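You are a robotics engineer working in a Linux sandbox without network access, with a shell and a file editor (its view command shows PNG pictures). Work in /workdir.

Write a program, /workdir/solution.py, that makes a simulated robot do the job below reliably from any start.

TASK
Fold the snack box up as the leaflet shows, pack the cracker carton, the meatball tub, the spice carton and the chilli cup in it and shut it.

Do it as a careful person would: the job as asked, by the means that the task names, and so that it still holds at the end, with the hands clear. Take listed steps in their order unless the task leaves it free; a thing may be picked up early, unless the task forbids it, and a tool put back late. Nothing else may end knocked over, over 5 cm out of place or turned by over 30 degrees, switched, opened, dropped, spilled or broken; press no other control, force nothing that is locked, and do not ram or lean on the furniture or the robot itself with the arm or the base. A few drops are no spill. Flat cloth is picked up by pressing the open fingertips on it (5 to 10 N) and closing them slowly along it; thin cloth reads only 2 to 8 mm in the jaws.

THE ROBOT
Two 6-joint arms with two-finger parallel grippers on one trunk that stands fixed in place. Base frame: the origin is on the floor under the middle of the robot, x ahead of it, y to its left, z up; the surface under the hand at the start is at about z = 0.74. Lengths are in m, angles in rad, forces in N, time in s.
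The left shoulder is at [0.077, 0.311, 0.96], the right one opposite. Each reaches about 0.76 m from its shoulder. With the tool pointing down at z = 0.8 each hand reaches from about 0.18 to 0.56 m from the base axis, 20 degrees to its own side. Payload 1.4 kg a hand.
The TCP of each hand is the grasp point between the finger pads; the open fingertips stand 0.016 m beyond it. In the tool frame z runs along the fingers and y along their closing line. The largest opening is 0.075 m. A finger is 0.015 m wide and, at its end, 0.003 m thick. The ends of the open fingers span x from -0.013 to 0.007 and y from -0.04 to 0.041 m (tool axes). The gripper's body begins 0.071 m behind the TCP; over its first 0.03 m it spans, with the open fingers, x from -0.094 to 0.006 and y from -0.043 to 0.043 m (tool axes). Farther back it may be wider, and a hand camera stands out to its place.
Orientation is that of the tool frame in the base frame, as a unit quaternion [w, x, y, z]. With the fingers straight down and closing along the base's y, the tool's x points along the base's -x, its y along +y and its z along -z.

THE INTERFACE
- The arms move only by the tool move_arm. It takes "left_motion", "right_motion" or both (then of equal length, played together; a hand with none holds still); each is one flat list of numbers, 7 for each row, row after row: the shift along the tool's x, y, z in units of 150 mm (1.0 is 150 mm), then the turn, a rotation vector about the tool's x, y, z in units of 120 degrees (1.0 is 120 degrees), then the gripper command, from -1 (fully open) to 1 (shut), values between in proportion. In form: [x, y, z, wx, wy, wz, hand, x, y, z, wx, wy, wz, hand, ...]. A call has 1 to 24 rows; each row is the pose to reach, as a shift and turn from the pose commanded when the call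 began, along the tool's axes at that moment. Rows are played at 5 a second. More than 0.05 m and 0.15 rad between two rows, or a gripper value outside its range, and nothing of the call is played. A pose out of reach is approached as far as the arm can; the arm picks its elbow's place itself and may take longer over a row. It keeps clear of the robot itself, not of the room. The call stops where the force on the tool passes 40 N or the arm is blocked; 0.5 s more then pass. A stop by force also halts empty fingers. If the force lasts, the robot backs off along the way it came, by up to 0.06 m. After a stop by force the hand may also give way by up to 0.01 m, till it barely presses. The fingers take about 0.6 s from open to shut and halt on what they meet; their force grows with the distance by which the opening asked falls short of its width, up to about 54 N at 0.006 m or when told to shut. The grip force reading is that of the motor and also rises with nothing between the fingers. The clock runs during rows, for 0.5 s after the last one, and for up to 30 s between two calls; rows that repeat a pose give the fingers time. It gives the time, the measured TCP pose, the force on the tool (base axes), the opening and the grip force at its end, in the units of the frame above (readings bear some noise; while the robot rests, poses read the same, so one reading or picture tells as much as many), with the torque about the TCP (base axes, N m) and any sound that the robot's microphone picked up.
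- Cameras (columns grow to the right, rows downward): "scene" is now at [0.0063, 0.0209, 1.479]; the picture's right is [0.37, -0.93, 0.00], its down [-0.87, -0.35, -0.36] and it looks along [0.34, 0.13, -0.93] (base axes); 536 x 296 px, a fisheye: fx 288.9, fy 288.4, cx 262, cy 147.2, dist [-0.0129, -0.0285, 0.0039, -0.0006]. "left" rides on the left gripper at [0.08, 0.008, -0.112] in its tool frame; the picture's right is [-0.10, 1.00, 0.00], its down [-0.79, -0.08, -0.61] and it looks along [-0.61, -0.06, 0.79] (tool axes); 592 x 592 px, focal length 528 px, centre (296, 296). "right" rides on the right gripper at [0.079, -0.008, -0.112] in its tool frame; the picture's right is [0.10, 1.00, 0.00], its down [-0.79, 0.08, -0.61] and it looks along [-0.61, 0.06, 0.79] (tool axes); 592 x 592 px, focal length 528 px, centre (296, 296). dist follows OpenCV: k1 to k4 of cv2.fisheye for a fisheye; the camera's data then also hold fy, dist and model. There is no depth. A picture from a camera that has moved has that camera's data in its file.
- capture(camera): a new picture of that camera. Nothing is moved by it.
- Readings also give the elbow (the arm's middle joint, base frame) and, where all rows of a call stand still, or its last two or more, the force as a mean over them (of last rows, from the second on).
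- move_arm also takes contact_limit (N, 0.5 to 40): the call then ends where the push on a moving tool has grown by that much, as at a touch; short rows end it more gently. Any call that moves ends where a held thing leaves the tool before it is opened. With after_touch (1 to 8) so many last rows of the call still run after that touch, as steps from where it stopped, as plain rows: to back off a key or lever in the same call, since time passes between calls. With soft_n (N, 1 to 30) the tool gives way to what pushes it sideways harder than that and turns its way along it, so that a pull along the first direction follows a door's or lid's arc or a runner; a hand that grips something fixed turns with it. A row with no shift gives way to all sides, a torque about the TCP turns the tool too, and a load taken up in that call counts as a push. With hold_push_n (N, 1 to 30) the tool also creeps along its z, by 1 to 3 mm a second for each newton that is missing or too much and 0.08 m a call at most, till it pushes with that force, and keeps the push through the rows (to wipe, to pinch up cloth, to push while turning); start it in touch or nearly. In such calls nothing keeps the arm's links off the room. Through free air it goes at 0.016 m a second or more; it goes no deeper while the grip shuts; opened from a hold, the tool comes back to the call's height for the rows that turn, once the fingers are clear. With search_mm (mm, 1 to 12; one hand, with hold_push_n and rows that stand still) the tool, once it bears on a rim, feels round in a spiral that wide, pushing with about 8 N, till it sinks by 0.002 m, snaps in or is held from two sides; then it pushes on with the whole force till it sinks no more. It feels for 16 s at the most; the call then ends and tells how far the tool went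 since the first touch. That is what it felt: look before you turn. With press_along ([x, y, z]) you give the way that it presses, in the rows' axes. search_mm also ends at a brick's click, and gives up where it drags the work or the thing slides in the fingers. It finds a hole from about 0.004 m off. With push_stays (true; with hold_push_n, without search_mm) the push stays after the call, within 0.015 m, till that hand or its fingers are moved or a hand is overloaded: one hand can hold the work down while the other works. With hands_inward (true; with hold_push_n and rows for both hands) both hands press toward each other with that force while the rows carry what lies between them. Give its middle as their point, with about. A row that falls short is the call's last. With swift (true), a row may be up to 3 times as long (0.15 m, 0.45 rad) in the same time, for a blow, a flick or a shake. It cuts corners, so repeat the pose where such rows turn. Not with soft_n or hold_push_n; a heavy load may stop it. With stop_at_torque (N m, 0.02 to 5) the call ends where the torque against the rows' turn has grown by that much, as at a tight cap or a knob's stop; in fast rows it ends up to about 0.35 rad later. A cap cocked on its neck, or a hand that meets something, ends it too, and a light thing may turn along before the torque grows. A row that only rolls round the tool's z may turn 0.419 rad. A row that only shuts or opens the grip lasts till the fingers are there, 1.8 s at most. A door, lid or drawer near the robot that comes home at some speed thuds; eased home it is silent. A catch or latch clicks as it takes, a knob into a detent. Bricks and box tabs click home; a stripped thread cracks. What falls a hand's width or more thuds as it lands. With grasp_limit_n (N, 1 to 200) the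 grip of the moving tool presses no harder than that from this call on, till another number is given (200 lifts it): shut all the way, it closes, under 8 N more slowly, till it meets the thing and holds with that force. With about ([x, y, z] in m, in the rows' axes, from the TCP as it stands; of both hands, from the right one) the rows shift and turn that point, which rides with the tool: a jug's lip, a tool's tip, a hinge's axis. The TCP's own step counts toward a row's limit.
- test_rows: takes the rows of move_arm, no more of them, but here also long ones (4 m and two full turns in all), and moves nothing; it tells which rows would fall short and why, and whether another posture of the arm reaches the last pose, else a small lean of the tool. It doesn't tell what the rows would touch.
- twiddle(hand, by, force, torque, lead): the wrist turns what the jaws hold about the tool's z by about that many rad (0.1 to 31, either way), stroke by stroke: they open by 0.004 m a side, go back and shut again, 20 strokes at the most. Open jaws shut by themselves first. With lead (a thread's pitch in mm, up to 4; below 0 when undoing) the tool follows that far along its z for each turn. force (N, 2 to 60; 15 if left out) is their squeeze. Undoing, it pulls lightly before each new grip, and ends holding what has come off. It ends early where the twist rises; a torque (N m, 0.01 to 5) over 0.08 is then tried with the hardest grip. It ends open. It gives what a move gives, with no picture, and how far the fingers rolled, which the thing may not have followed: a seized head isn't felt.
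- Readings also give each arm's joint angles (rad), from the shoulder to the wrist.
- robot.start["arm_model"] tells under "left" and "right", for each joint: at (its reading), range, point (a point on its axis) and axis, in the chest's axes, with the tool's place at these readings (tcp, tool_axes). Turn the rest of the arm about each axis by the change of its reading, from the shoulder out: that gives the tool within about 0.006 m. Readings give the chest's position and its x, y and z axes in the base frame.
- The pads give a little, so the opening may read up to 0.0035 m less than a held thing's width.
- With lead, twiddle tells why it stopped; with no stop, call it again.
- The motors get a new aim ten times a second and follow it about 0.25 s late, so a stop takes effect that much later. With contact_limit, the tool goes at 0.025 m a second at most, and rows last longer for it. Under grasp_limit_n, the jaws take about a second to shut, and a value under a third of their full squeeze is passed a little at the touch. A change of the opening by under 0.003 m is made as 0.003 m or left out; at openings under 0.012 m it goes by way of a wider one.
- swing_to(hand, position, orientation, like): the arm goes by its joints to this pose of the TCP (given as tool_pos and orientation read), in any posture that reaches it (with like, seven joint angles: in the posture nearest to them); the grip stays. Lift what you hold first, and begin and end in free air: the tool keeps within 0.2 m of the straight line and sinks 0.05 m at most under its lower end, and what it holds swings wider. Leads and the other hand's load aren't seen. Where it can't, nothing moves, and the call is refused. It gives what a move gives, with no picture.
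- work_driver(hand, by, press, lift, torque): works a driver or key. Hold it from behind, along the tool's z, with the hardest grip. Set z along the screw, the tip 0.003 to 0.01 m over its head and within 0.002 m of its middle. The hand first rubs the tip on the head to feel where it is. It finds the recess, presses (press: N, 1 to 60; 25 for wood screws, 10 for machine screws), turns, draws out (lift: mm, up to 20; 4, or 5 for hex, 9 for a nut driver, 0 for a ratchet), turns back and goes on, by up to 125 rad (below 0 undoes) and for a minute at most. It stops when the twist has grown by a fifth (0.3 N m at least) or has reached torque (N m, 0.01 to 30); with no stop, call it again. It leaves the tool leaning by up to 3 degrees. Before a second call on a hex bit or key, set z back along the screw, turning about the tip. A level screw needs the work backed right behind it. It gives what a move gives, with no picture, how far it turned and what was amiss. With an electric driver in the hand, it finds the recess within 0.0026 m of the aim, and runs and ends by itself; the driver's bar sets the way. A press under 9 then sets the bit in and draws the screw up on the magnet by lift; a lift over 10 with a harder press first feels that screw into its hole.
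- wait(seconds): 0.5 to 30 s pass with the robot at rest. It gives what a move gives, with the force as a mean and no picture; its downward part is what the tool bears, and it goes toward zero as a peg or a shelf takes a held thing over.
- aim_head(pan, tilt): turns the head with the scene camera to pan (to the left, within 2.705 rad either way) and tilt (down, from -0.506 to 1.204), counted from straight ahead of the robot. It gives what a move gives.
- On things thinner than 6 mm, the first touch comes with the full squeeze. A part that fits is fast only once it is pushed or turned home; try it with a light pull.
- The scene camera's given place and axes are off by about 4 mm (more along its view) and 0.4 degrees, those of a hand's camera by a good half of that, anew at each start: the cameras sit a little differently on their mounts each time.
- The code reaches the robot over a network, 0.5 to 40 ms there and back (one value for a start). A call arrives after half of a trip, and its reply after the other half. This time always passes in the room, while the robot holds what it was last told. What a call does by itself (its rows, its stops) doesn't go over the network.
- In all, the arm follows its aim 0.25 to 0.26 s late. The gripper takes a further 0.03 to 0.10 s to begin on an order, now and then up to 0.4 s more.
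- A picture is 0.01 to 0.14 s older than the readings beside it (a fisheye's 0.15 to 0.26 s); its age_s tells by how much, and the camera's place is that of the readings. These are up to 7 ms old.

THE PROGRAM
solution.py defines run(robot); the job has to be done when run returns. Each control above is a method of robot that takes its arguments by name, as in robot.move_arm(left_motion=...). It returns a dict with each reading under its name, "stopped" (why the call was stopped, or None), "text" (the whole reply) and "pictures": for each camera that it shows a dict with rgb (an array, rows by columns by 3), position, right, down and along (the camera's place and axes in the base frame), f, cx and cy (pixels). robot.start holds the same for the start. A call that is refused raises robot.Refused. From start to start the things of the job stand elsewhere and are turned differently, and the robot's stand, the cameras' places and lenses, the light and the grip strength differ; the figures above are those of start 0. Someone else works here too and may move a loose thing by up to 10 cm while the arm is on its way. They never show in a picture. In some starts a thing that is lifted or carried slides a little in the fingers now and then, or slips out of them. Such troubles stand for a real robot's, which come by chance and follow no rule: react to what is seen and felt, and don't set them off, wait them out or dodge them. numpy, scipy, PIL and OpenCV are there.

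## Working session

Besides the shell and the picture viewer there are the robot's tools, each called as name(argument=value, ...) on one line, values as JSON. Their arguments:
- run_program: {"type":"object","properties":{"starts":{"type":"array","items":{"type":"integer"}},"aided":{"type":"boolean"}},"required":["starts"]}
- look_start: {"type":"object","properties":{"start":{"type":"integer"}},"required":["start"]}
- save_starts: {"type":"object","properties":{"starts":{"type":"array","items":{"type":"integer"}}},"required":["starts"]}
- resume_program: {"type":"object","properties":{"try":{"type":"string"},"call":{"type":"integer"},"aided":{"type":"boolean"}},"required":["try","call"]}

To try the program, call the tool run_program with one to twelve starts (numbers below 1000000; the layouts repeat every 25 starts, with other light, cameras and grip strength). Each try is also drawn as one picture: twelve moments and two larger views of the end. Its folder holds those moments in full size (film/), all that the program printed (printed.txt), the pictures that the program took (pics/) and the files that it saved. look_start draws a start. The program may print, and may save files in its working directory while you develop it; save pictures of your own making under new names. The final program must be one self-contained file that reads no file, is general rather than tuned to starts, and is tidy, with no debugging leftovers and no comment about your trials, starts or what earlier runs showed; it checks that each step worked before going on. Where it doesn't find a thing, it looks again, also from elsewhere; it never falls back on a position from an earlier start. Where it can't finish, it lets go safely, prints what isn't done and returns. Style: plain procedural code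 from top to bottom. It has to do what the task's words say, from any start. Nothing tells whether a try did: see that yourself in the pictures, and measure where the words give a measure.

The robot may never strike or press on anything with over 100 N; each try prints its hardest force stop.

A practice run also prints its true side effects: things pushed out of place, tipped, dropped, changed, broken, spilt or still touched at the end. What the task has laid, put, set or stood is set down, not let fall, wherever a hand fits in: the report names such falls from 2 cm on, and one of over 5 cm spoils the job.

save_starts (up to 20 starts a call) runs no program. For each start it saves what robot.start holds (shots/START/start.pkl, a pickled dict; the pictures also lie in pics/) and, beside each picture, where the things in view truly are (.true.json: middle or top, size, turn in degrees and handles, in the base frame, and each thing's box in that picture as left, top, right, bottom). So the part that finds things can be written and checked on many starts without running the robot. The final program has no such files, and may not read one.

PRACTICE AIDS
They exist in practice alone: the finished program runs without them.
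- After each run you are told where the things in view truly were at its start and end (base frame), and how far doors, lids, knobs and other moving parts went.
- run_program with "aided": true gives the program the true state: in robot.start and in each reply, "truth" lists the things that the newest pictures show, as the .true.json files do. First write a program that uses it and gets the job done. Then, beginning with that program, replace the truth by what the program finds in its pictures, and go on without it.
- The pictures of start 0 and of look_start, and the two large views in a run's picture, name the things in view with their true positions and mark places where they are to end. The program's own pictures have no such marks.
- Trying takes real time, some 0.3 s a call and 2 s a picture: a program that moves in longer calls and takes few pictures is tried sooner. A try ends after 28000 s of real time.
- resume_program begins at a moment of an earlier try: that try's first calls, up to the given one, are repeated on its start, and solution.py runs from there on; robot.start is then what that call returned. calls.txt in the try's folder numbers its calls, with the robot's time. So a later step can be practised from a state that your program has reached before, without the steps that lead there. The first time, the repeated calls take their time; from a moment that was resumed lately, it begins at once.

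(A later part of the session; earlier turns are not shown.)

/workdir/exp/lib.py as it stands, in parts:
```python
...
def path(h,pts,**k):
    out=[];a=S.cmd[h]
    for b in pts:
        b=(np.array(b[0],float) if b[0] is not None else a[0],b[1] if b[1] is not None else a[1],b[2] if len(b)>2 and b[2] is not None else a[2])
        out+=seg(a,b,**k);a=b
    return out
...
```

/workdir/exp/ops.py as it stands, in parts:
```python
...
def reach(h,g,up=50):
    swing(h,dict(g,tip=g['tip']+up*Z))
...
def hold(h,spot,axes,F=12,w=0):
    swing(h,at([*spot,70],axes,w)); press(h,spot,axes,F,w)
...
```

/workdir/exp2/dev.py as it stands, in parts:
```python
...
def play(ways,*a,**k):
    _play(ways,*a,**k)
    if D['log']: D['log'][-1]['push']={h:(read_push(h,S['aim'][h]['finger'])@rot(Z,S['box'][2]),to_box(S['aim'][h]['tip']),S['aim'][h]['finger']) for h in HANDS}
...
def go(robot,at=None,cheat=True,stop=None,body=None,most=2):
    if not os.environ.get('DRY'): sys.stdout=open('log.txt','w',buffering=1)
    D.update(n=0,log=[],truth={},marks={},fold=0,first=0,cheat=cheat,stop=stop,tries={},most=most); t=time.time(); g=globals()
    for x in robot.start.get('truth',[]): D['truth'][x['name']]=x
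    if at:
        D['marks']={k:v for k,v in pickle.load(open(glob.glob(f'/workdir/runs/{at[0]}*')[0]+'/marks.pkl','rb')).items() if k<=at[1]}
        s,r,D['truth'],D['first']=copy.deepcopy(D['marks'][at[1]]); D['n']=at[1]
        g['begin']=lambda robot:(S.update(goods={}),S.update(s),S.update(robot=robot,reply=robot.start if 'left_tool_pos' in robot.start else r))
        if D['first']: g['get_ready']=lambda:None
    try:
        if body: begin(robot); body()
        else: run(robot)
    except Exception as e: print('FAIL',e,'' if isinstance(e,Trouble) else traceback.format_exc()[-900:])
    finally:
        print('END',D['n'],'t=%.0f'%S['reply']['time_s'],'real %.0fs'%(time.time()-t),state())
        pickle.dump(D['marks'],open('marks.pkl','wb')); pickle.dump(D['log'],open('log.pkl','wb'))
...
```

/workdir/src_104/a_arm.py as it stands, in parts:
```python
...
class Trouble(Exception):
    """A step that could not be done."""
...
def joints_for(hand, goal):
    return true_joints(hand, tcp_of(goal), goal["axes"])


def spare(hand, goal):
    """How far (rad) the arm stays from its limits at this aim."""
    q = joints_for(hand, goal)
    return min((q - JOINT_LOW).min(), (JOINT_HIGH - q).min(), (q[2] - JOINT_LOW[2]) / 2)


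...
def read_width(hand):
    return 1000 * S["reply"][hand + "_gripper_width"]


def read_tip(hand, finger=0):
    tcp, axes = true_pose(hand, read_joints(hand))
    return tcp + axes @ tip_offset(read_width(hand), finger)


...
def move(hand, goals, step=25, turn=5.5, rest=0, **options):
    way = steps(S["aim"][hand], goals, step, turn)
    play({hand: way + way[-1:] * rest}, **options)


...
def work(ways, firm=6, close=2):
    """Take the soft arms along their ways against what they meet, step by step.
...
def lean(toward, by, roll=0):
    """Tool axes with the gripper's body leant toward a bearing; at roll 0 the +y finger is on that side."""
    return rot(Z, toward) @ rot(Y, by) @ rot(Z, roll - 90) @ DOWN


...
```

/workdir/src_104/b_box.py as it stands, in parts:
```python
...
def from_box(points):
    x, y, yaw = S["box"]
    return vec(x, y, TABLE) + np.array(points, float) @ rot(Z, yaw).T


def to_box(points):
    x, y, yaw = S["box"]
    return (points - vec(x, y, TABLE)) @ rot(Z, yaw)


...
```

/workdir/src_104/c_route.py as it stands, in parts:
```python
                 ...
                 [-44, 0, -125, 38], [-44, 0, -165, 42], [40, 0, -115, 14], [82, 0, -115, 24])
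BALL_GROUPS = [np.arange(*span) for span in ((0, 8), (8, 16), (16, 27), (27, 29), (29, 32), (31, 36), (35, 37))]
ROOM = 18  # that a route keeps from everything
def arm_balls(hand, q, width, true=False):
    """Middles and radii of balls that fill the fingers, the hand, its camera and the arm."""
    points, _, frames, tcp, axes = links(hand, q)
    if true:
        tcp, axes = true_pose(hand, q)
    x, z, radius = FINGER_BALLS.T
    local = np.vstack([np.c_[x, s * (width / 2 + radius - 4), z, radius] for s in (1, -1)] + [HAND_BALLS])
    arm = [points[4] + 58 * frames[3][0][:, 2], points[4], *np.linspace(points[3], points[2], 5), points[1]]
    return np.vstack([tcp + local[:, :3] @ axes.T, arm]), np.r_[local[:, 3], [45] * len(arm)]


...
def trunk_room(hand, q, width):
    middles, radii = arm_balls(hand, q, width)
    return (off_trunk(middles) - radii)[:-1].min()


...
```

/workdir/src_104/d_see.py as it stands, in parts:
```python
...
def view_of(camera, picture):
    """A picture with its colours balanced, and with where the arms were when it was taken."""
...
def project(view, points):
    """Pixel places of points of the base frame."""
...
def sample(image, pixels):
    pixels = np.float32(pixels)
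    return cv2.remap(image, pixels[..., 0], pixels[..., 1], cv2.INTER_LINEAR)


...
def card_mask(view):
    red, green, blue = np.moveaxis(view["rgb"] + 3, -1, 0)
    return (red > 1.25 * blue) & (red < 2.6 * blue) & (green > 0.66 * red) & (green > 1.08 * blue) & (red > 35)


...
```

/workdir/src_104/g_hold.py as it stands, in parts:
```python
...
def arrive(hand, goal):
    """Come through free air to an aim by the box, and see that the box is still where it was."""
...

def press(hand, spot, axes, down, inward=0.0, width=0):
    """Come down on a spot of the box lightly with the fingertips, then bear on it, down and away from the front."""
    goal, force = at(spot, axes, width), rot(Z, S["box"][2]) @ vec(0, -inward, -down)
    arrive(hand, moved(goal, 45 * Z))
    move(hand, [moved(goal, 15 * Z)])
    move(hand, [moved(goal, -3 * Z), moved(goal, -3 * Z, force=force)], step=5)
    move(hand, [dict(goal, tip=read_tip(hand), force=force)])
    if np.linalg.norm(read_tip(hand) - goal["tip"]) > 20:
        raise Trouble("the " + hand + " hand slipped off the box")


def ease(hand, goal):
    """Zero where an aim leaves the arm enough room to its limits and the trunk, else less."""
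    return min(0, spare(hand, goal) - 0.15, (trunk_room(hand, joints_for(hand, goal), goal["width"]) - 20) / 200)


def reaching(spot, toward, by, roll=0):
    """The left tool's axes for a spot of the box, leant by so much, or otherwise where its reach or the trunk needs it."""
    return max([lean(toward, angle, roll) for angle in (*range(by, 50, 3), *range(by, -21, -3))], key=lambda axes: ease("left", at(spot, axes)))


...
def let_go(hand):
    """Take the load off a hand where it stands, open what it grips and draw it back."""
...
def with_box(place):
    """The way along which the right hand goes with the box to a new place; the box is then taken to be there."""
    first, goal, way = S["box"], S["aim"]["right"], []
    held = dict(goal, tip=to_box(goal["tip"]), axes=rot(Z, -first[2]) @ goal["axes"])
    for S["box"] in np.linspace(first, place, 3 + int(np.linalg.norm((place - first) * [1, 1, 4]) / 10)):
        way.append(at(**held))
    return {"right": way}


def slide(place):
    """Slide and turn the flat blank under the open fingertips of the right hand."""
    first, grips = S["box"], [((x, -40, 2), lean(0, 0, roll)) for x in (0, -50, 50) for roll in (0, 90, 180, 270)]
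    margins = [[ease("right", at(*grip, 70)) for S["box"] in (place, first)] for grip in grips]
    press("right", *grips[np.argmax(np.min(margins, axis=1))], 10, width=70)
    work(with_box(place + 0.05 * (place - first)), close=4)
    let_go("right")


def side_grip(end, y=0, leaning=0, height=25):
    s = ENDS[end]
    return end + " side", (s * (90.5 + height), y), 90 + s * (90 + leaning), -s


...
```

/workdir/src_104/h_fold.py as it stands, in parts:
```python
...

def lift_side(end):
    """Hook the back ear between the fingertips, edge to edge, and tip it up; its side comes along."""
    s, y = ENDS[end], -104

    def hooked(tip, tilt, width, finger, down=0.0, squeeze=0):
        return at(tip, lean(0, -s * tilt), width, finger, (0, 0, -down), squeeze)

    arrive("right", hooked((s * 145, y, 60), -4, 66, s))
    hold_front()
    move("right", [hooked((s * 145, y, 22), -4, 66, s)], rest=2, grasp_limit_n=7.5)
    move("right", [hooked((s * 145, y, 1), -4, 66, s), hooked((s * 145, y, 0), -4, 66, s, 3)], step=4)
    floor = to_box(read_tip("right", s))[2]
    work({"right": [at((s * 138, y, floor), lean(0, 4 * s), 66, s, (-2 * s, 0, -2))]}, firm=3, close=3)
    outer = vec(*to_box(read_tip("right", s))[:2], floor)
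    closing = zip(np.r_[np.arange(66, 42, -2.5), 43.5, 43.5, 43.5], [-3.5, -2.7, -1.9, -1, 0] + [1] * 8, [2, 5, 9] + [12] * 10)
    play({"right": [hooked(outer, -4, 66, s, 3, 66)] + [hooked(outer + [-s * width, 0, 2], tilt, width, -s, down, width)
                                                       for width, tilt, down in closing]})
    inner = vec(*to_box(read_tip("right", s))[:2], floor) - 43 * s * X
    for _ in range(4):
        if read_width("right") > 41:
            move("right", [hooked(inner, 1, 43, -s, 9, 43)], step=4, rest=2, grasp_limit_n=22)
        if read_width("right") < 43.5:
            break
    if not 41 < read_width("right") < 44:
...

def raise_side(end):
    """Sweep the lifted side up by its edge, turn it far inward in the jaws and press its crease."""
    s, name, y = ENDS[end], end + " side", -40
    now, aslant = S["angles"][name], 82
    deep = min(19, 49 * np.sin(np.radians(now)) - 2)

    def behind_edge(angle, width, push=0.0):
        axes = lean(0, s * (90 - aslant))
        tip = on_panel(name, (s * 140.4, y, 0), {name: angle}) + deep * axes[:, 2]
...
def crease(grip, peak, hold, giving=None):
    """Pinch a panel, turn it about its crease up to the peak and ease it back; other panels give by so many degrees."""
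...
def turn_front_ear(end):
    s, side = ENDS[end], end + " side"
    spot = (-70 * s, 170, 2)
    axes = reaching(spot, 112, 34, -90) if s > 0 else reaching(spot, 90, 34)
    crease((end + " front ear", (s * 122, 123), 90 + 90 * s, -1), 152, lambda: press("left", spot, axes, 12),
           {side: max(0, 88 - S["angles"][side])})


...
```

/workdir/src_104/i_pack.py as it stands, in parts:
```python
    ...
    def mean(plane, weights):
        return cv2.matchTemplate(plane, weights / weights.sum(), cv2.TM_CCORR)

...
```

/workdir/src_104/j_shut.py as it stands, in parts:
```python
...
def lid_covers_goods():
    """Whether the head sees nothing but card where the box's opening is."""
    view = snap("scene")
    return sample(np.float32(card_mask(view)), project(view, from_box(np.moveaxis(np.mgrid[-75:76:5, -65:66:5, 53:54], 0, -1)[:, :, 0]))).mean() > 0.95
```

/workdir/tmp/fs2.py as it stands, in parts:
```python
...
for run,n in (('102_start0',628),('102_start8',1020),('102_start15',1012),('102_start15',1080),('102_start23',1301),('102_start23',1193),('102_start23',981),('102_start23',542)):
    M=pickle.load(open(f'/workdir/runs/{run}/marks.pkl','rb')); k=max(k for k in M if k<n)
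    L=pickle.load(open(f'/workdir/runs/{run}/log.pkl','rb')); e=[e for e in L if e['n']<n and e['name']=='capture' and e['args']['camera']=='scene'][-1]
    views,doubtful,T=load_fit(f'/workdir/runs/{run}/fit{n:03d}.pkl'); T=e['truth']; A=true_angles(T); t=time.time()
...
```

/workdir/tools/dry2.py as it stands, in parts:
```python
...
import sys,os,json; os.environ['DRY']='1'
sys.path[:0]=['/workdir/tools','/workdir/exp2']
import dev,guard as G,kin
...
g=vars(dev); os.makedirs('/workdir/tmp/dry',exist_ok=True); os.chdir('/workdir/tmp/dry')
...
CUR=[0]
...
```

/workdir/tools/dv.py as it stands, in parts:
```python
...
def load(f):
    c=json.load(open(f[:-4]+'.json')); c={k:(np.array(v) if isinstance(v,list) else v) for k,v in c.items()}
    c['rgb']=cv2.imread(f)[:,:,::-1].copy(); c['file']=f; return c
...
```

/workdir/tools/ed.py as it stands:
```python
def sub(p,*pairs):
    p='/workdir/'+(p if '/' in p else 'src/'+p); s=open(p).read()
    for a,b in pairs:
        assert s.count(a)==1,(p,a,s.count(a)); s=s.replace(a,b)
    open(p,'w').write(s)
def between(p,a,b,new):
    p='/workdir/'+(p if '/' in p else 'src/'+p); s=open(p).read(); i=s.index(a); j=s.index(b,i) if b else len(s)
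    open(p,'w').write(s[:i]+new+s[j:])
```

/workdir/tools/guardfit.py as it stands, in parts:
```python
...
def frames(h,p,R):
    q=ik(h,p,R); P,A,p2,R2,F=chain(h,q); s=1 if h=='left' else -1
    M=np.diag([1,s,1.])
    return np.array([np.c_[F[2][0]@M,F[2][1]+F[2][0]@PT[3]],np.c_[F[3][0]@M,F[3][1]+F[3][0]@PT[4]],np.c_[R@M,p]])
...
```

```bash
cd /workdir && python3 tools/lv.py 104 14 36 100 "" r; python3 - <<'E'
import pickle,numpy as np
L=pickle.load(open(f'runs/104_start9/log.pkl','rb'))
for e in L:
    if 255<e['n']<290: print(e['n'],e['name'],e['where'][-50:], e['args'].get('camera',''))
E
ls runs/104_start9/pics | tail -30 | tr '\n' ' '
```

```text
37 88>set_jaws: |r -380 -458 238 (-0 2 -2) F 0.0 -0.0 0.8 w69.9 g0 |  b 461 -65 14
38 88>swing:109 |r -1 -37 48 (-1 3 1) F 0.2 -0.4 -0.4 w69.9 g0 |  b 461 -65 14
40 88>press:28 |r 0 -39 18 (0 1 1) F 0.2 0.1 -0.9 w69.9 g0 |  b 461 -65 14
41 88>press:29 |r 0 -40 0 (0 0 1) F 0.3 0.2 -11.1 w69.9 g0 |  b 461 -65 14
42 88>press:30 |r 1 -39 1 (1 0 1) F 0.0 0.0 -10.2 w69.9 g0 |  b 461 -65 14
43 89>work:328 |r 45 143 0 (-0 1 0) F 0.1 -0.0 -10.1 w69.9 g0 |  b 461 -65 14
44 89>work:328 |r 45 141 1 (2 8 1) F -0.1 -0.6 -9.7 w69.9 g0 |  b 461 -65 14
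45 89>work:328 |r 44 140 1 (1 7 1) F -0.2 -1.3 -9.4 w69.9 g0 |  b 461 -65 14
46 89>work:328 |r 44 140 1 (1 7 1) F -0.3 -2.3 -9.3 w69.9 g0 |  b 461 -65 14
47 89>work:328 |r 44 140 0 (1 6 0) F -0.2 -3.0 -9.8 w69.9 g0 |  b 461 -65 14
48 89>work:328 |r 43 133 1 (2 8 1) F -0.2 -3.6 -10.0 w69.9 g0 |  b 461 -65 14
49 89>work:328 |r 42 128 1 (1 3 1) F -0.2 -4.1 -10.1 w69.5 g0 |  b 460 -65 14
50 89>work:328 |r 40 121 1 (1 4 1) F -0.3 -4.5 -9.7 w69.9 g0 |  b 460 -66 14
51 89>work:328 |r 37 108 1 (1 0 1) F -0.3 -4.2 -10.4 w69.9 g0 |  b 458 -71 14
52 89>work:328 |r 36 103 1 (2 4 1) F -0.4 -4.7 -9.7 w69.9 g0 |  b 458 -72 14
53 89>work:328 |r 32 87 0 (-0 -3 0) F -0.5 -4.2 -10.1 w69.9 g0 |  b 454 -83 15
54 89>work:328 |r 30 80 1 (-1 -2 1) F -0.3 -3.8 -10.9 w69.9 g0 |  b 451 -89 15
55 89>work:328 |r 28 74 1 (0 1 1) F -0.1 -3.8 -10.8 w69.9 g0 |  b 450 -93 15
56 89>work:328 |r 27 64 1 (1 0 1) F -0.0 -3.5 -10.5 w69.9 g0 |  b 447 -101 15
57 89>work:328 |r 25 58 1 (1 2 1) F -0.1 -3.9 -9.9 w69.9 g0 |  b 445 -106 15
58 89>work:328 |r 21 46 1 (-0 -1 1) F -0.1 -3.7 -10.1 w69.9 g0 |  b 442 -115 15
59 89>work:328 |r 20 40 1 (1 2 1) F -0.1 -3.8 -10.2 w69.9 g0 |  b 440 -120 15
60 89>work:328 |r 18 30 1 (1 0 1) F 0.0 -3.6 -10.6 w69.9 g0 |  b 437 -128 15
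61 89>work:328 |r 17 24 1 (1 3 1) F -0.1 -3.9 -9.9 w69.9 g0 |  b 436 -133 15
62 89>work:328 |r 14 13 1 (1 0 1) F -0.1 -3.7 -10.3 w69.9 g0 |  b 433 -141 16
63 89>work:328 |r 13 6 1 (2 3 1) F 0.0 -3.9 -10.6 w69.9 g0 |  b 431 -146 16
64 89>work:328 |r 10 -4 1 (2 2 1) F 0.0 -3.7 -10.4 w69.9 g0 |  b 428 -153 16
65 89>work:328 |r 8 -11 1 (2 3 1) F 0.2 -4.0 -10.9 w69.9 g0 |  b 426 -159 17
66 89>work:328 |r 7 -20 1 (2 2 1) F 0.0 -4.1 -9.9 w69.9 g0 |  b 424 -165 17
67 89>work:328 |r 5 -30 1 (2 1 1) F 0.1 -4.0 -10.5 w69.9 g0 |  b 422 -173 17
68 89>work:328 |r 3 -39 1 (2 1 1) F -0.2 -4.1 -9.9 w69.9 g0 |  b 419 -179 17
69 90>let_go:68 |r 2 -37 3 (-1 2 2) F -0.1 -0.5 0.0 w69.9 g0 |  b 419 -180 17
70 90>let_go:72 |r 0 -38 50 (-2 1 -1) F 0.1 -0.0 0.6 w69.9 g0 |  b 419 -180 17
79 88>set_jaws: |r -333 -335 240 (1 3 -0) F -0.0 -0.1 0.6 w69.9 g0 |  b 419 -180 17
80 88>swing:109 |r 2 -40 47 (2 0 -0) F -0.2 -0.3 -0.4 w69.9 g0 |  b 419 -180 17
82 88>press:28 |r 3 -42 17 (3 -2 0) F -0.2 0.1 -0.4 w69.9 g0 |  b 419 -180 17
83 88>press:29 |r 1 -41 0 (1 -1 1) F 0.2 0.3 -11.3 w69.9 g0 |  b 419 -180 17
84 88>press:30 |r 1 -41 1 (-0 0 0) F -0.0 -0.0 -10.1 w69.9 g0 |  b 419 -180 17
85 89>work:328 |r 6 20 1 (0 0 0) F 0.1 0.1 -10.5 w69.9 g0 |  b 419 -180 17
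86 89>work:328 |r 7 18 1 (1 3 1) F 0.1 -0.0 -10.3 w69.9 g0 |  b 419 -180 17
87 89>work:328 |r 7 16 1 (2 7 1) F -0.1 -0.7 -9.1 w69.9 g0 |  b 419 -180 17
88 89>work:328 |r 7 16 1 (1 7 0) F -0.2 -1.7 -9.1 w69.9 g0 |  b 419 -180 17
89 89>work:328 |r 6 15 1 (1 6 0) F -0.2 -2.5 -9.6 w69.9 g0 |  b 419 -180 17
90 89>work:328 |r 6 12 1 (0 3 1) F -0.2 -2.9 -10.0 w69.9 g0 |  b 418 -183 17
91 89>work:328 |r 5 6 1 (0 3 1) F -0.2 -3.2 -9.6 w69.9 g0 |  b 417 -187 17
92 89>work:328 |r 4 0 1 (-0 3 0) F -0.1 -3.3 -10.2 w69.9 g0 |  b 416 -192 17
93 89>work:328 |r 3 -7 1 (-0 1 0) F 0.0 -3.3 -10.2 w69.9 g0 |  b 416 -197 17
94 89>work:328 |r 4 -9 1 (0 5 0) F 0.2 -3.7 -10.5 w69.9 g0 |  b 416 -199 17
95 89>work:328 |r 3 -15 1 (0 4 1) F 0.2 -4.0 -9.5 w69.9 g0 |  b 415 -203 17
96 89>work:328 |r 2 -24 1 (-0 1 0) F 0.2 -4.0 -9.7 w69.9 g0 |  b 414 -209 17
97 89>work:328 |r 2 -28 1 (0 2 1) F 0.1 -4.3 -9.6 w69.9 g0 |  b 413 -212 17
98 89>work:328 |r 2 -35 1 (0 1 0) F 0.2 -4.3 -10.4 w69.9 g0 |  b 413 -217 16
99 89>work:328 |r 1 -41 1 (0 0 0) F 0.1 -4.2 -9.7 w69.9 g0 |  b 413 -222 16
100 90>let_go:68 |r -0 -38 2 (-1 2 1) F 0.0 -0.5 -0.0 w69.9 g0 |  b 413 -222 16
256 capture look:221>measure:199>snap_from:58>snap:31 right
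257 move_arm look:221>measure:201>park:13>swing:109 
258 move_arm _ear:127>crease:85>take:100>arrive:18>set_jaws:306 
259 move_arm ont_ear:127>crease:85>take:100>arrive:19>swing:109 
260 capture rease:85>take:100>arrive:20>box_in_place:8>snap:31 scene
261 move_arm take:102><lambda>:127>press:27>arrive:19>swing:109 
262 capture bda>:127>press:27>arrive:20>box_in_place:8>snap:31 scene
263 move_arm t_ear:127>crease:85>take:102><lambda>:127>press:28 
264 move_arm t_ear:127>crease:85>take:102><lambda>:127>press:29 
265 move_arm t_ear:127>crease:85>take:102><lambda>:127>press:30 
266 move_arm turn_front_ear:127>crease:85>take:103 
267 move_arm turn_front_ear:127>crease:85>take:105 
268 move_arm turn_front_ear:127>crease:86 
269 move_arm turn_front_ear:127>crease:86 
270 move_arm turn_front_ear:127>crease:88 
271 move_arm turn_front_ear:127>crease:89 
272 move_arm turn_front_ear:127>crease:90>let_go:68 
273 move_arm turn_front_ear:127>crease:90>let_go:72 
274 move_arm look:219>find_box:148>park:13>swing:109 
275 move_arm look:219>find_box:148>park:13>swing:109 
276 capture look:219>find_box:149>snap:31 scene
277 move_arm look:221>measure:199>snap_from:53>set_jaws:306 
278 move_arm look:221>measure:199>snap_from:55>swing:109 
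279 capture look:221>measure:199>snap_from:58>snap:31 right
280 move_arm look:221>measure:199>snap_from:55>swing:109 
281 capture look:221>measure:199>snap_from:58>snap:31 right
282 move_arm look:221>measure:201>park:13>swing:109 
283 move_arm _ear:127>crease:85>take:100>arrive:18>set_jaws:306 
284 move_arm ont_ear:127>crease:85>take:100>arrive:19>swing:109 
285 move_arm ont_ear:127>crease:85>take:100>arrive:19>swing:109 
286 capture rease:85>take:100>arrive:20>box_in_place:8>snap:31 scene
287 move_arm free_hands:27>let_go:72 
288 move_arm free_hands:27>let_go:72 
289 move_arm look:219>find_box:148>park:13>swing:109 
326_scene.json 326_scene.png 329_right.json 329_right.png 331_right.json 331_right.png 336_scene.json 336_scene.png 341_scene.json 341_scene.png 344_right.json 344_right.png 346_right.json 346_right.png 351_scene.json 351_scene.png 356_scene.json 356_scene.png 359_right.json 359_right.png 361_right.json 361_right.png 366_scene.json 366_scene.png 371_scene.json 371_scene.png 374_right.json 374_right.png 376_right.json 376_right.png 
```

```bash
cd /workdir && ls -a; grep -l "def slide" -r . --include=*.py | head; python3 tools/ls2.py 102 - 0 260 | cut -c1-700
```

```text
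.
..
exp
exp2
go.sh
old
pics
runs
shots
solution.py
src
src_104
start0
tmp
tools
./src/g_hold.py
./src_104/g_hold.py
./tmp/sol.py
./tmp/full.py
./old/src/d_fold.py
== start0
6 survey edge 195 board low -41 leaflet [ 541.3 -493.4] [628.7 -82.6] box [ 373.5 -226.1 -23. ] box 380 -217 y-23 z1 t0 ; 35 slide @399 -263 y-7 ; 94 slide @403 -272 y-2 ; 183 lift_side near Sn20 ; 218 r_side near Sn80 ; 244 carry @379 -274 y0 ; 259 lift_side far Sf21
== start5
6 survey edge 297 board low 87 leaflet [ 680.8 -394. ] [739.2 22. ] box [ 530.7 -183. -29.1] box 527 -183 y-29 z0 t0 ; 37 slide [ 473. -235. 0.] ; >> 58 bring_to:51>slide:92>work:327 (left hand): the arm was blocked ; Trying again:  ;  ; 71 slide @495 -235 y-10 ; 117 slide @486 -237 y-6 ; 206 lift_side near Sn18 ; 241 r_side near Sn78
== start8
6 survey edge 294 board low -8 leaflet [ 727.3 -551.9] [ 712.7 -132.1] box [ 458.7 -256.9 10. ] box 458 -253 y10 z0 t0 ; 36 slide @467 -242 y2 ; 125 lift_side near Sn18 ; 160 r_side near Sn79 ; 186 carry @380 -243 y0 ; 201 lift_side far Sf21 ; 233 r_side far Sf80
== start15
6 survey edge 201 board low -71 leaflet [ 605.8 -520. ] [ 664.2 -104. ] box [ 413.8 -313.6 -23. ] box 413 -307 y-23 z0 t0 ; 36 slide [ 399. -308. 0.] ; >> 54 bring_to:51>slide:92>work:327 (left hand): the arm was blocked ; Trying again:  ;  ; 68 slide [ 399. -308. 0.] ; >> 87 bring_to:51>slide:92>work:327 (left hand): the arm was blocked ; Trying again:  ;  ; 101 slide @406 -308 y-6 ; 143 slide @405 -306 y-3 ; 230 lift_side near ; >> 248 lift_side:26 (right hand): the force on the tool passed its limit at 40 N ; Trying again: 
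== start18
6 survey edge 288 board low -10 leaflet [ 645.8 -562. ] [ 704.2 -146. ] box [ 486.1 -231.1 -12.8] box 496 -228 y-13 z0 t0 ; 36 slide @488 -245 y-5 ; 77 slide @487 -245 y-5 ; 114 slide @486 -245 y-5 ; 201 lift_side near Sn15 ; 236 r_side near ; >> 249 r_side:67 (right hand): the held thing left the tool
== start23
6 survey edge 249 board low -63 leaflet [ 627.1 -489.9] [742.9 -86.1] box [ 415.6 -283.8 -1.2] box 412 -288 y-1 z0 t0 ; 37 slide @422 -301 y-2 ; 110 lift_side near Sn21 ; 145 r_side near Sn80 ; 171 carry @376 -304 y0 ; 186 lift_side far Sf21 ; 218 r_side far Sf80 ; 244 t_fear far Eff76
```

```bash
cd /workdir && for s in 1 9 5 18; do echo == $s; python3 tools/lv.py 104 $s 41 62 "" r | awk 'NR%3==1' | cut -c1-90; done; ls runs/104_start9/pics | grep scene.png | tr '\n' ' '
```

```text
== 1
41 88>press:29 |r -3 -39 3 (-3 1 4) F 0.6 0.3 -12.2 w69.6 g0 |  b 396 -327 5
44 89>work:328 |r 4 -131 4 (1 -8 1) F 0.1 1.3 -10.2 w69.9 g0 |  b 396 -327 5
47 89>work:328 |r 4 -129 4 (1 -6 1) F 0.7 4.7 -10.8 w69.9 g0 |  b 396 -326 5
50 89>work:328 |r 2 -97 4 (0 1 1) F 0.3 4.5 -9.6 w69.9 g0 |  b 394 -297 4
53 89>work:328 |r -0 -72 4 (-0 1 1) F 0.1 4.4 -9.6 w69.9 g0 |  b 392 -274 3
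56 89>work:328 |r -2 -48 4 (-0 0 1) F 0.1 4.5 -9.7 w69.9 g0 |  b 391 -253 2
59 90>let_go:72 |r -2 -43 55 (1 0 1) F -0.2 -0.2 0.0 w69.9 g0 |  b 391 -249 2
== 9
42 88>press:28 |r 2 -40 17 (2 0 -0) F -0.0 0.2 -0.2 w69.9 g0 |  b 341 -143 15
45 89>work:328 |r -47 64 4 (-0 1 0) F 0.0 0.0 -9.9 w69.9 g0 |  b 341 -143 15
48 89>work:328 |r -43 51 4 (-3 2 0) F 0.6 -2.4 -9.3 w69.9 g0 |  b 344 -152 14
51 89>work:328 |r -33 27 4 (-2 -1 -0) F 0.7 -3.3 -9.1 w69.9 g0 |  b 354 -174 12
54 89>work:328 |r -24 7 4 (-2 -0 -0) F 0.9 -4.2 -8.8 w69.9 g0 |  b 365 -193 10
57 89>work:328 |r -13 -15 4 (-1 -1 -0) F 0.9 -4.0 -10.4 w69.7 g0 |  b 376 -213 7
60 89>work:328 |r -2 -35 3 (-0 -0 -0) F 1.0 -3.9 -10.2 w69.9 g0 |  b 387 -232 5
== 5
41 88>press:28 |r 1 -40 19 (1 0 2) F -0.1 0.2 -1.0 w70.0 g0 |  b 527 -183 -29
44 89>work:328 |r 42 19 1 (-0 -0 0) F -0.1 0.2 -10.2 w69.8 g0 |  b 527 -183 -29
47 89>work:328 |r 40 18 1 (3 7 1) F -0.6 -1.6 -9.9 w69.7 g0 |  b 527 -183 -29
50 89>work:328 |r 36 11 2 (2 4 1) F -1.2 -3.0 -8.9 w69.7 g0 |  b 524 -189 -28
53 89>work:328 |r 26 -3 1 (-1 1 1) F -1.4 -3.0 -9.9 w69.7 g0 |  b 516 -200 -26
56 89>work:328 |r 19 -12 1 (1 3 1) F -1.3 -3.1 -10.6 w69.7 g0 |  b 510 -207 -24
59 89>work:328 |r 11 -24 1 (0 2 1) F -1.4 -3.0 -9.7 w69.8 g0 |  b 504 -217 -22
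62 89>work:328 |r 3 -36 1 (-1 1 1) F -1.8 -3.2 -10.0 w69.8 g0 |  b 496 -225 -20
== 18
41 88>press:29 |r 0 -40 2 (0 -0 3) F 0.3 0.3 -11.7 w70.0 g0 |  b 496 -228 -13
44 89>work:328 |r 15 -24 3 (2 1 1) F -0.4 -0.3 -9.0 w70.0 g0 |  b 496 -228 -13
47 89>work:328 |r 11 -27 3 (3 5 1) F -1.2 -2.1 -9.7 w69.7 g0 |  b 492 -233 -12
50 89>work:328 |r 2 -37 2 (0 1 1) F -1.6 -3.3 -10.0 w69.7 g0 |  b 484 -244 -10
53 90>let_go:72 |r -1 -40 50 (-2 -1 -3) F -0.0 -0.2 1.3 w70.0 g0 |  b 482 -246 -10
000_scene.png 007_scene.png 008_scene.png 049_scene.png 053_scene.png 080_scene.png 089_scene.png 147_scene.png 150_scene.png 153_scene.png 178_scene.png 188_scene.png 190_scene.png 206_scene.png 216_scene.png 223_scene.png 232_scene.png 234_scene.png 256_scene.png 265_scene.png 267_scene.png 283_scene.png 294_scene.png 296_scene.png 311_scene.png 321_scene.png 326_scene.png 336_scene.png 341_scene.png 351_scene.png 356_scene.png 366_scene.png 371_scene.png 
```

```bash
cd /workdir && python3 - <<'E'
import cv2,numpy as np
a=[cv2.imread(f'runs/104_start9/pics/{n}_scene.png') for n in (311,321,326)]
cv2.imwrite('tmp/a.png',np.hstack([x[:,200:] for x in a]).repeat(2,0).repeat(2,1)[:,:2100])
E
```

```text
(no output)
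```

View /workdir/tmp/a.png

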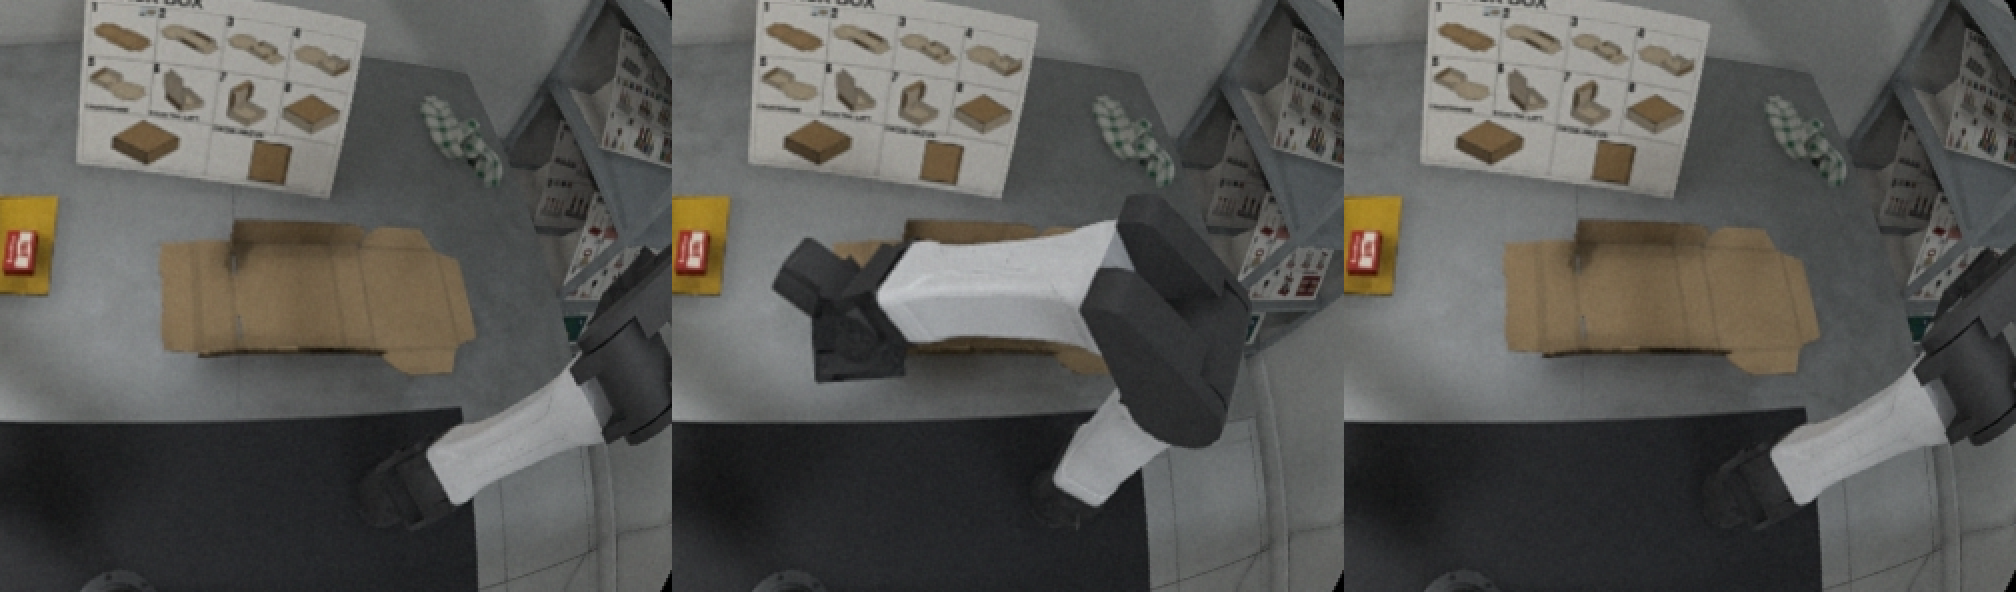

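```bash
cd /workdir && cat > tmp/e1.py <<'E'
import sys; sys.path.insert(0,'tools')
from ed import *
sub('c_route.py',('(29, 32), (31, 36), (35, 37))]','(29, 32), (31, 37), (35, 38))]'),
('''    arm = [points[4] + 58 * frames[3][0][:, 2], points[4], *np.linspace(points[3], points[2], 5), points[1]]''',
'''    forearm = np.linspace(points[3], points[2] + 60 * frames[2][0][:, 2], 5)
    arm = [points[4] + 58 * frames[3][0][:, 2], points[4], *forearm, points[2], points[1]]'''))
E
python3 tmp/e1.py
cat > tmp/m1.py <<'E'
import sys,os,json; os.environ['DRY']='1'; sys.path[:0]=['/workdir/exp2']
import dev
from dev import *
def pic_for(run,n):
    "picture taken in call n"
    L=LOG[run]; k=[e['n'] for e in L if e['name']=='capture'].index(n)
    fs=sorted(f for f in glob.glob(f'/workdir/runs/{run}/pics/*.png') if not os.path.basename(f).startswith('000'))
    return fs,k
LOG={}
run='104_start9'; LOG[run]=pickle.load(open(f'runs/{run}/log.pkl','rb')); M=pickle.load(open(f'runs/{run}/marks.pkl','rb'))
out=[]
for n,f in ((286,'321'),(262,'296'),(235,'267')):
    S.clear(); S.update(M[max(k for k in M if k<n)][0]); S['reply']=[e for e in LOG[run] if e['n']<=n and 'left_tool_pos' in e][-1]
    p=json.load(open(f'runs/{run}/pics/{f}_scene.json')); p['rgb']=cv2.imread(f'runs/{run}/pics/{f}_scene.png')[...,::-1].copy()
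    v=view_of('scene',p); im=p['rgb'][...,::-1].copy()
    cs,_=cv2.findContours(v['clear'],cv2.RETR_LIST,cv2.CHAIN_APPROX_NONE); cv2.drawContours(im,cs,-1,(0,255,0),1); out.append(im[:,170:])
cv2.imwrite('tmp/a.png',cv2.resize(np.hstack(out),None,fx=1.7,fy=1.7))
E
python3 tmp/m1.py
```

```text
(no output)
```

View /workdir/tmp/a.png

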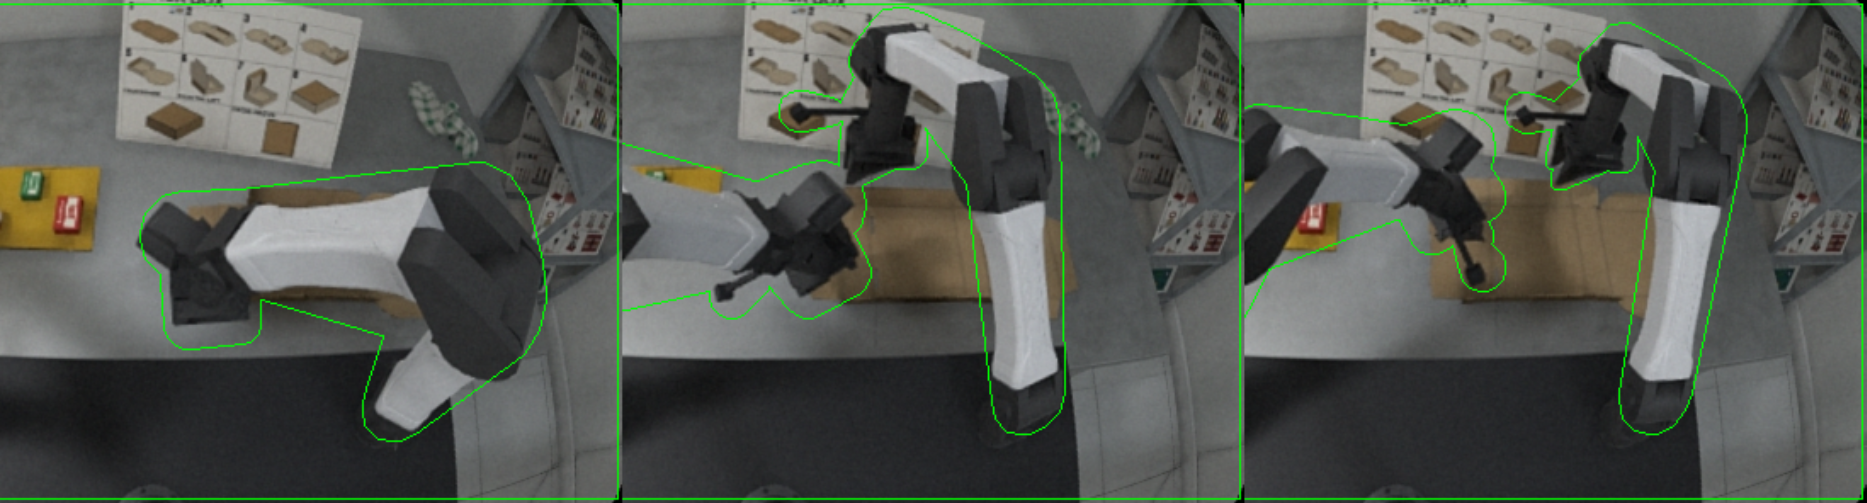

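```bash
cd /workdir && f=$(ls runs/104_start1/pics/*_scene.png | sort -V | tail -1); g=$(ls runs/104_start1/pics/*_right.png | sort -V | tail -1); python3 - $f $g <<'E'
import cv2,sys,numpy as np
a=cv2.imread(sys.argv[1])[60:260,220:420]; b=cv2.imread(sys.argv[2])
cv2.imwrite('tmp/a.png',np.hstack([cv2.resize(a,(592,592),interpolation=cv2.INTER_CUBIC),b]))
E
```

```text
(no output)
```

View /workdir/tmp/a.png

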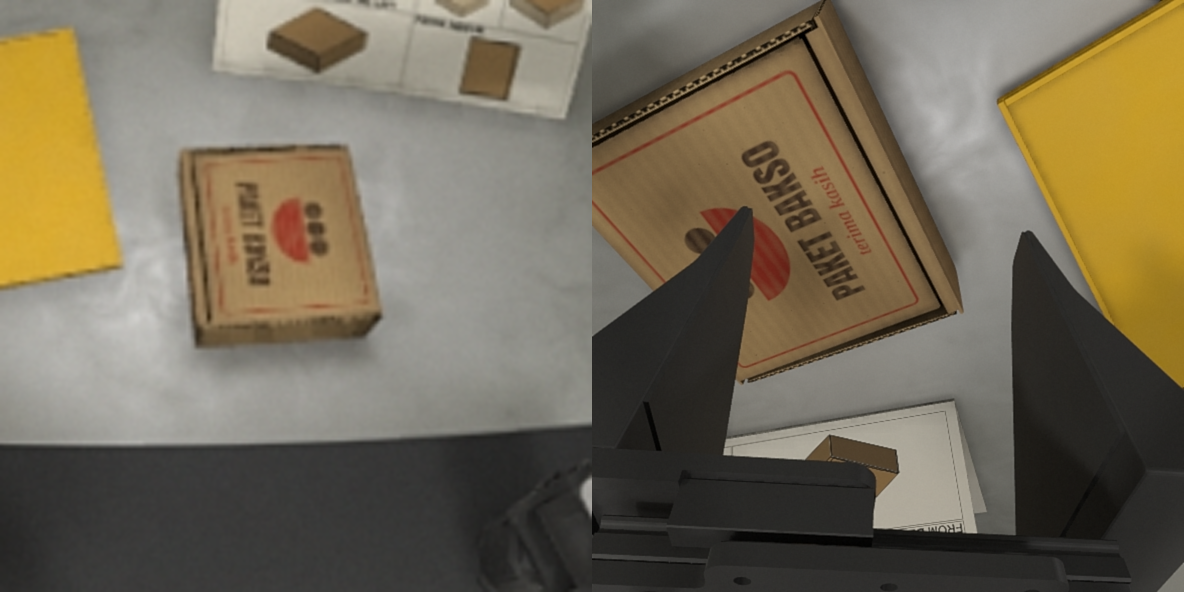

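```bash
cd /workdir && cat > tmp/e1.py <<'E'
import sys; sys.path.insert(0,'tools')
from ed import *
between('h_fold.py','def lift_side(end):','def raise_side(end):','''def lift_side(end):
    """Catch the back ear between the fingertips and tip it up; its side comes along."""
    s = ENDS[end]
    inner = catch_ear(end, hold_front)
    move("right", [hooked(s, inner, 6, 43, -s, 12, 43)], turn=3)
    for tilt, down in ((12, 8), (25, 2), (40, 2), (48, 2)):
        move("right", [hooked(s, inner + tilt / 12 * Z, tilt, 43, -s, down, 43)], turn=4)
    inner, up = to_box(read_tip("right", -s)), -lean(0, -s * 48)[:, 2]
    move("right", [hooked(s, inner + Z, 48, 43, -s, 0, 43)], rest=1)
    move("right", [hooked(s, inner + out * up + rise * Z, tilt, width, -s)
                   for out, rise, tilt, width in ((2, 0, 48, 48), (10, 0, 45, 50), (20, 8, 36, 50), (20, 45, 10, 50))], step=10)
    S["angles"][end + " side"] = 20
    let_go("left")


''')
between('g_hold.py','def slide(place):','def side_grip(','''def hooked(s, tip, tilt, width, finger, down=0.0, squeeze=0):
    """An aim at the back ear on side s, with the gripper tilted inward."""
    return at(tip, lean(0, -s * tilt), width, finger, (0, 0, -down), squeeze)


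def over_ear(s, out, z, down=0):
    return hooked(s, (s * out, -104, z), -4, 66, s, down)


def catch_ear(end, hold=None):
    """One fingertip feels for the flat back ear's outer edge, the other slides into the slit beside it. Tells where that is."""
    s = ENDS[end]
    arrive("right", over_ear(s, 145, 60))
    if hold:
        hold()
    move("right", [over_ear(s, 145, 22)], rest=2, grasp_limit_n=7.5)
    move("right", [over_ear(s, 145, 1), over_ear(s, 145, 0, 3)], step=4)
    floor = to_box(read_tip("right", s))[2]
    work({"right": [dict(over_ear(s, 138, floor), force=rot(Z, S["box"][2]) @ vec(-s * (2 if hold else 1), 0, -2))]}, firm=3, close=3)
    outer = vec(*to_box(read_tip("right", s))[:2], floor)
    closing = zip(np.r_[np.arange(66, 42, -2.5), 43.5, 43.5, 43.5], [-3.5, -2.7, -1.9, -1, 0] + [1] * 8, [2, 5, 9] + [12] * 10)
    play({"right": [hooked(s, outer, -4, 66, s, 3, 66)] + [hooked(s, outer + [-s * width, 0, 2], tilt, width, -s, down, width)
                                                          for width, tilt, down in closing]})
    inner = vec(*to_box(read_tip("right", s))[:2], floor) - 43 * s * X
    for _ in range(4):
        if read_width("right") > 41:
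            move("right", [hooked(s, inner, 1, 43, -s, 9, 43)], step=4, rest=2, grasp_limit_n=22)
        if read_width("right") < 43.5:
            break
    if not 41 < read_width("right") < 44:
        raise Trouble("the fingertips did not catch the " + end + " back ear")
    return vec(*to_box(read_tip("right", -s))[:2], floor + 1)


def slide(place):
    """Draw the flat blank over the table by the back ear that is the easier to reach."""
    first = S["box"]
    margins = [[min(ease("right", goal), (goal["tip"][0] - S["edge"] - 15) / 100)
                for S["box"] in (place, first) for goal in [over_ear(s, 145, 0)]] for s in ENDS.values()]
    end, s = list(ENDS.items())[np.argmax(np.minimum(0, np.min(margins, axis=1)) + [0, 1e-3])]
    inner = catch_ear(end)
    move("right", [hooked(s, inner + 3 * Z, 0, 43, -s, 0, 43)], rest=1)
    play(with_box(place))
    inner = to_box(read_tip("right", -s))
    move("right", [hooked(s, inner, 0, 55, -s)], rest=2)
    move("right", [hooked(s, inner + 50 * Z, 0, 55, -s)], step=10)


''')
sub('g_hold.py',('''    held = dict(goal, tip=to_box(goal["tip"]), axes=rot(Z, -first[2]) @ goal["axes"])
''','''    held = dict(goal, tip=to_box(goal["tip"]), axes=rot(Z, -first[2]) @ goal["axes"])
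'''),('def press(hand, spot, axes, down, inward=0.0, width=0):','def press(hand, spot, axes, down, inward=0.0):'),('at(spot, axes, width), rot','at(spot, axes), rot'))
sub('h_fold.py',('''    crease((end + " front ear", (s * 122, 123), 90 + 90 * s, -1), 152, lambda: press("left", spot, axes, 12),
           {side: max(0, 88 - S["angles"][side])})''','''    press("left", spot, axes, 12)
    crease((end + " front ear", (s * 122, 123), 90 + 90 * s, -1), 152, None, {side: max(0, 88 - S["angles"][side])})'''),
('''    axes = reaching(spot, 112, 34, -90) if s > 0 else reaching(spot, 90, 34)
    press("left", spot, axes, 12)''','''    press("left", spot, reaching(spot, 112, 34, -90) if s > 0 else reaching(spot, 90, 34), 12)'''))
E
python3 tmp/e1.py
cat > tmp/m2.py <<'E'
import sys,os,json; os.environ['DRY']='1'; sys.path[:0]=['/workdir/exp2']
import dev
from dev import *
run='104_start1'; L=pickle.load(open(f'runs/{run}/log.pkl','rb')); M=pickle.load(open(f'runs/{run}/marks.pkl','rb'))
fs=sorted(glob.glob(f'runs/{run}/pics/*_scene.png'),key=lambda f:int(os.path.basename(f).split('_')[0]))
S.update(M[max(M)][0]); S['reply']=[e for e in L if 'left_tool_pos' in e][-1]
for f in fs[-30:]:
    p=json.load(open(f[:-3]+'json')); p['rgb']=cv2.imread(f)[...,::-1].copy(); view=view_of('scene',p)
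    print(os.path.basename(f)[:4],'%.2f'%sample(np.float32(card_mask(view)), project(view, from_box(np.moveaxis(np.mgrid[-75:76:5, -65:66:5, 53:54], 0, -1)[:, :, 0]))).mean(),end=' ')
E
python3 tmp/m2.py; grep -n "edge" src/f_survey.py
```

```text
835_ 1.00 846_ 0.63 863_ 0.80 879_ 0.58 895_ 0.31 913_ 0.13 917_ 0.52 969_ 0.92 976_ 0.92 977_ 0.92 980_ 0.92 982_ 0.92 1006 0.92 1014 0.92 1015 0.92 1018 0.92 1020 0.92 1045 0.92 1053 0.92 1054 0.92 1057 0.92 1059 0.92 1085 0.92 1094 0.92 1095 0.92 1098 0.92 1100 0.92 1129 0.92 1136 0.92 1137 0.92 13:def find_table_edge(view):
59:    """With the arms out of the way, find the blank, the leaflet, the board and the table's edge."""
68:            S["edge"], S["board"] = find_table_edge(view), find_board(view)
```

```bash
cd /workdir && sed -i 's/\[:, :, 0\]))).mean() > 0.95/[:, :, 0]))).mean() > 0.72/' src/j_shut.py && tail -4 src/j_shut.py && (time STOP=raise_front_wall python3 tools/dry2.py "range(25)") 2>&1 | grep -v "^The box\|^Stopped because dev" | tail -30
cat > solution.py <<'E'
import sys; sys.path.insert(0,'/workdir/exp2')
import dev
def run(robot): dev.go(robot,most=9,stop='lift_side')
E
```

```text
def lid_covers_goods():
    """Whether the head sees nothing but card where the box's opening is."""
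    view = snap("scene")
    return sample(np.float32(card_mask(view)), project(view, from_box(np.moveaxis(np.mgrid[-75:76:5, -65:66:5, 53:54], 0, -1)[:, :, 0]))).mean() > 0.72
slide:126 | card to things | 0:13 1:2 2:7 4:13 5:6 6:14 9:1 12:14 13:12 14:1 22:6
turn_front_ear:104>press:29 | left things | 0:2 1:1 8:5 15:-9 18:2 19:2 20:2 21:2 23:1
turn_front_ear:104>press:30 | left things | 0:2 1:1 8:5 15:-9 18:2 19:2 20:2 21:2 23:1
turn_front_ear:105>crease:68>let_go:68 | left things | 0:2 1:1 8:5 15:-9 18:2 19:2 20:1 21:2 23:1
lift_side:12 | right limit j4 | 2:2 5:1 7:2 8:1 10:1 14:2 16:2 17:2 18:1 21:1 23:2
lift_side:14 | right limit j4 | 2:0 5:1 7:0 8:1 10:1 13:1 14:0 16:1 17:1 18:1 21:1 22:0 23:1 24:0
lift_side:15 | right limit j4 | 2:1 5:0 7:1 8:1 10:1 13:1 14:1 15:2 16:1 17:1 18:1 21:1 22:0 23:1 24:0
slide:128 | right things | 3:3
slide:128 | right limit j3 | 5:0 10:0 21:0
slide:129 | right limit j3 | 5:-0 10:-0 21:-0
park:13>swing:110 | right limit j3 | 5:-0 10:-0 21:-0
raise_side:45 | right limit j4 | 5:1 8:1 10:1 16:1 17:2 18:1 21:1
carry:156 | card to things | 9:1
turn_front_ear:105>crease:68>let_go:72 | left things | 15:-4
slide:126 | right limit j3 | 21:0

real	1m51.408s
user	1m51.465s
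sys	0m0.100s
```

```bash
cd /workdir && cat > tmp/x.py <<'E'
_sl=slide
def slide(place):
    first=S['box']; o=[]
    for s in (1,-1):
        for S['box'] in (first,place):
            goal=over_ear(s,145,0); q=joints_for('right',goal); o.append('%.2f/%.0f/%.0f j%d'%(spare('right',goal),trunk_room('right',q,66),goal['tip'][0]-S['edge'],1+np.argmin(np.minimum(q-JOINT_LOW,JOINT_HIGH-q))))
    S['box']=first; print(CUR[0],first.round(),place.round(),o); _sl(place)
g['slide']=slide
E
STOP=lift_side python3 tools/dry2.py "range(25)" tmp/x.py 2>&1 | grep -v "^The box\|^Stopped because dev" | tail -40
```

```text
Traceback (most recent call last):
  File "/workdir/tools/dry2.py", line 62, in <module>
    if len(sys.argv)>2: exec(open(sys.argv[2]).read())
                             ~~~~^^^^^^^^^^^^^
FileNotFoundError: [Errno 2] No such file or directory: 'tmp/x.py'
```

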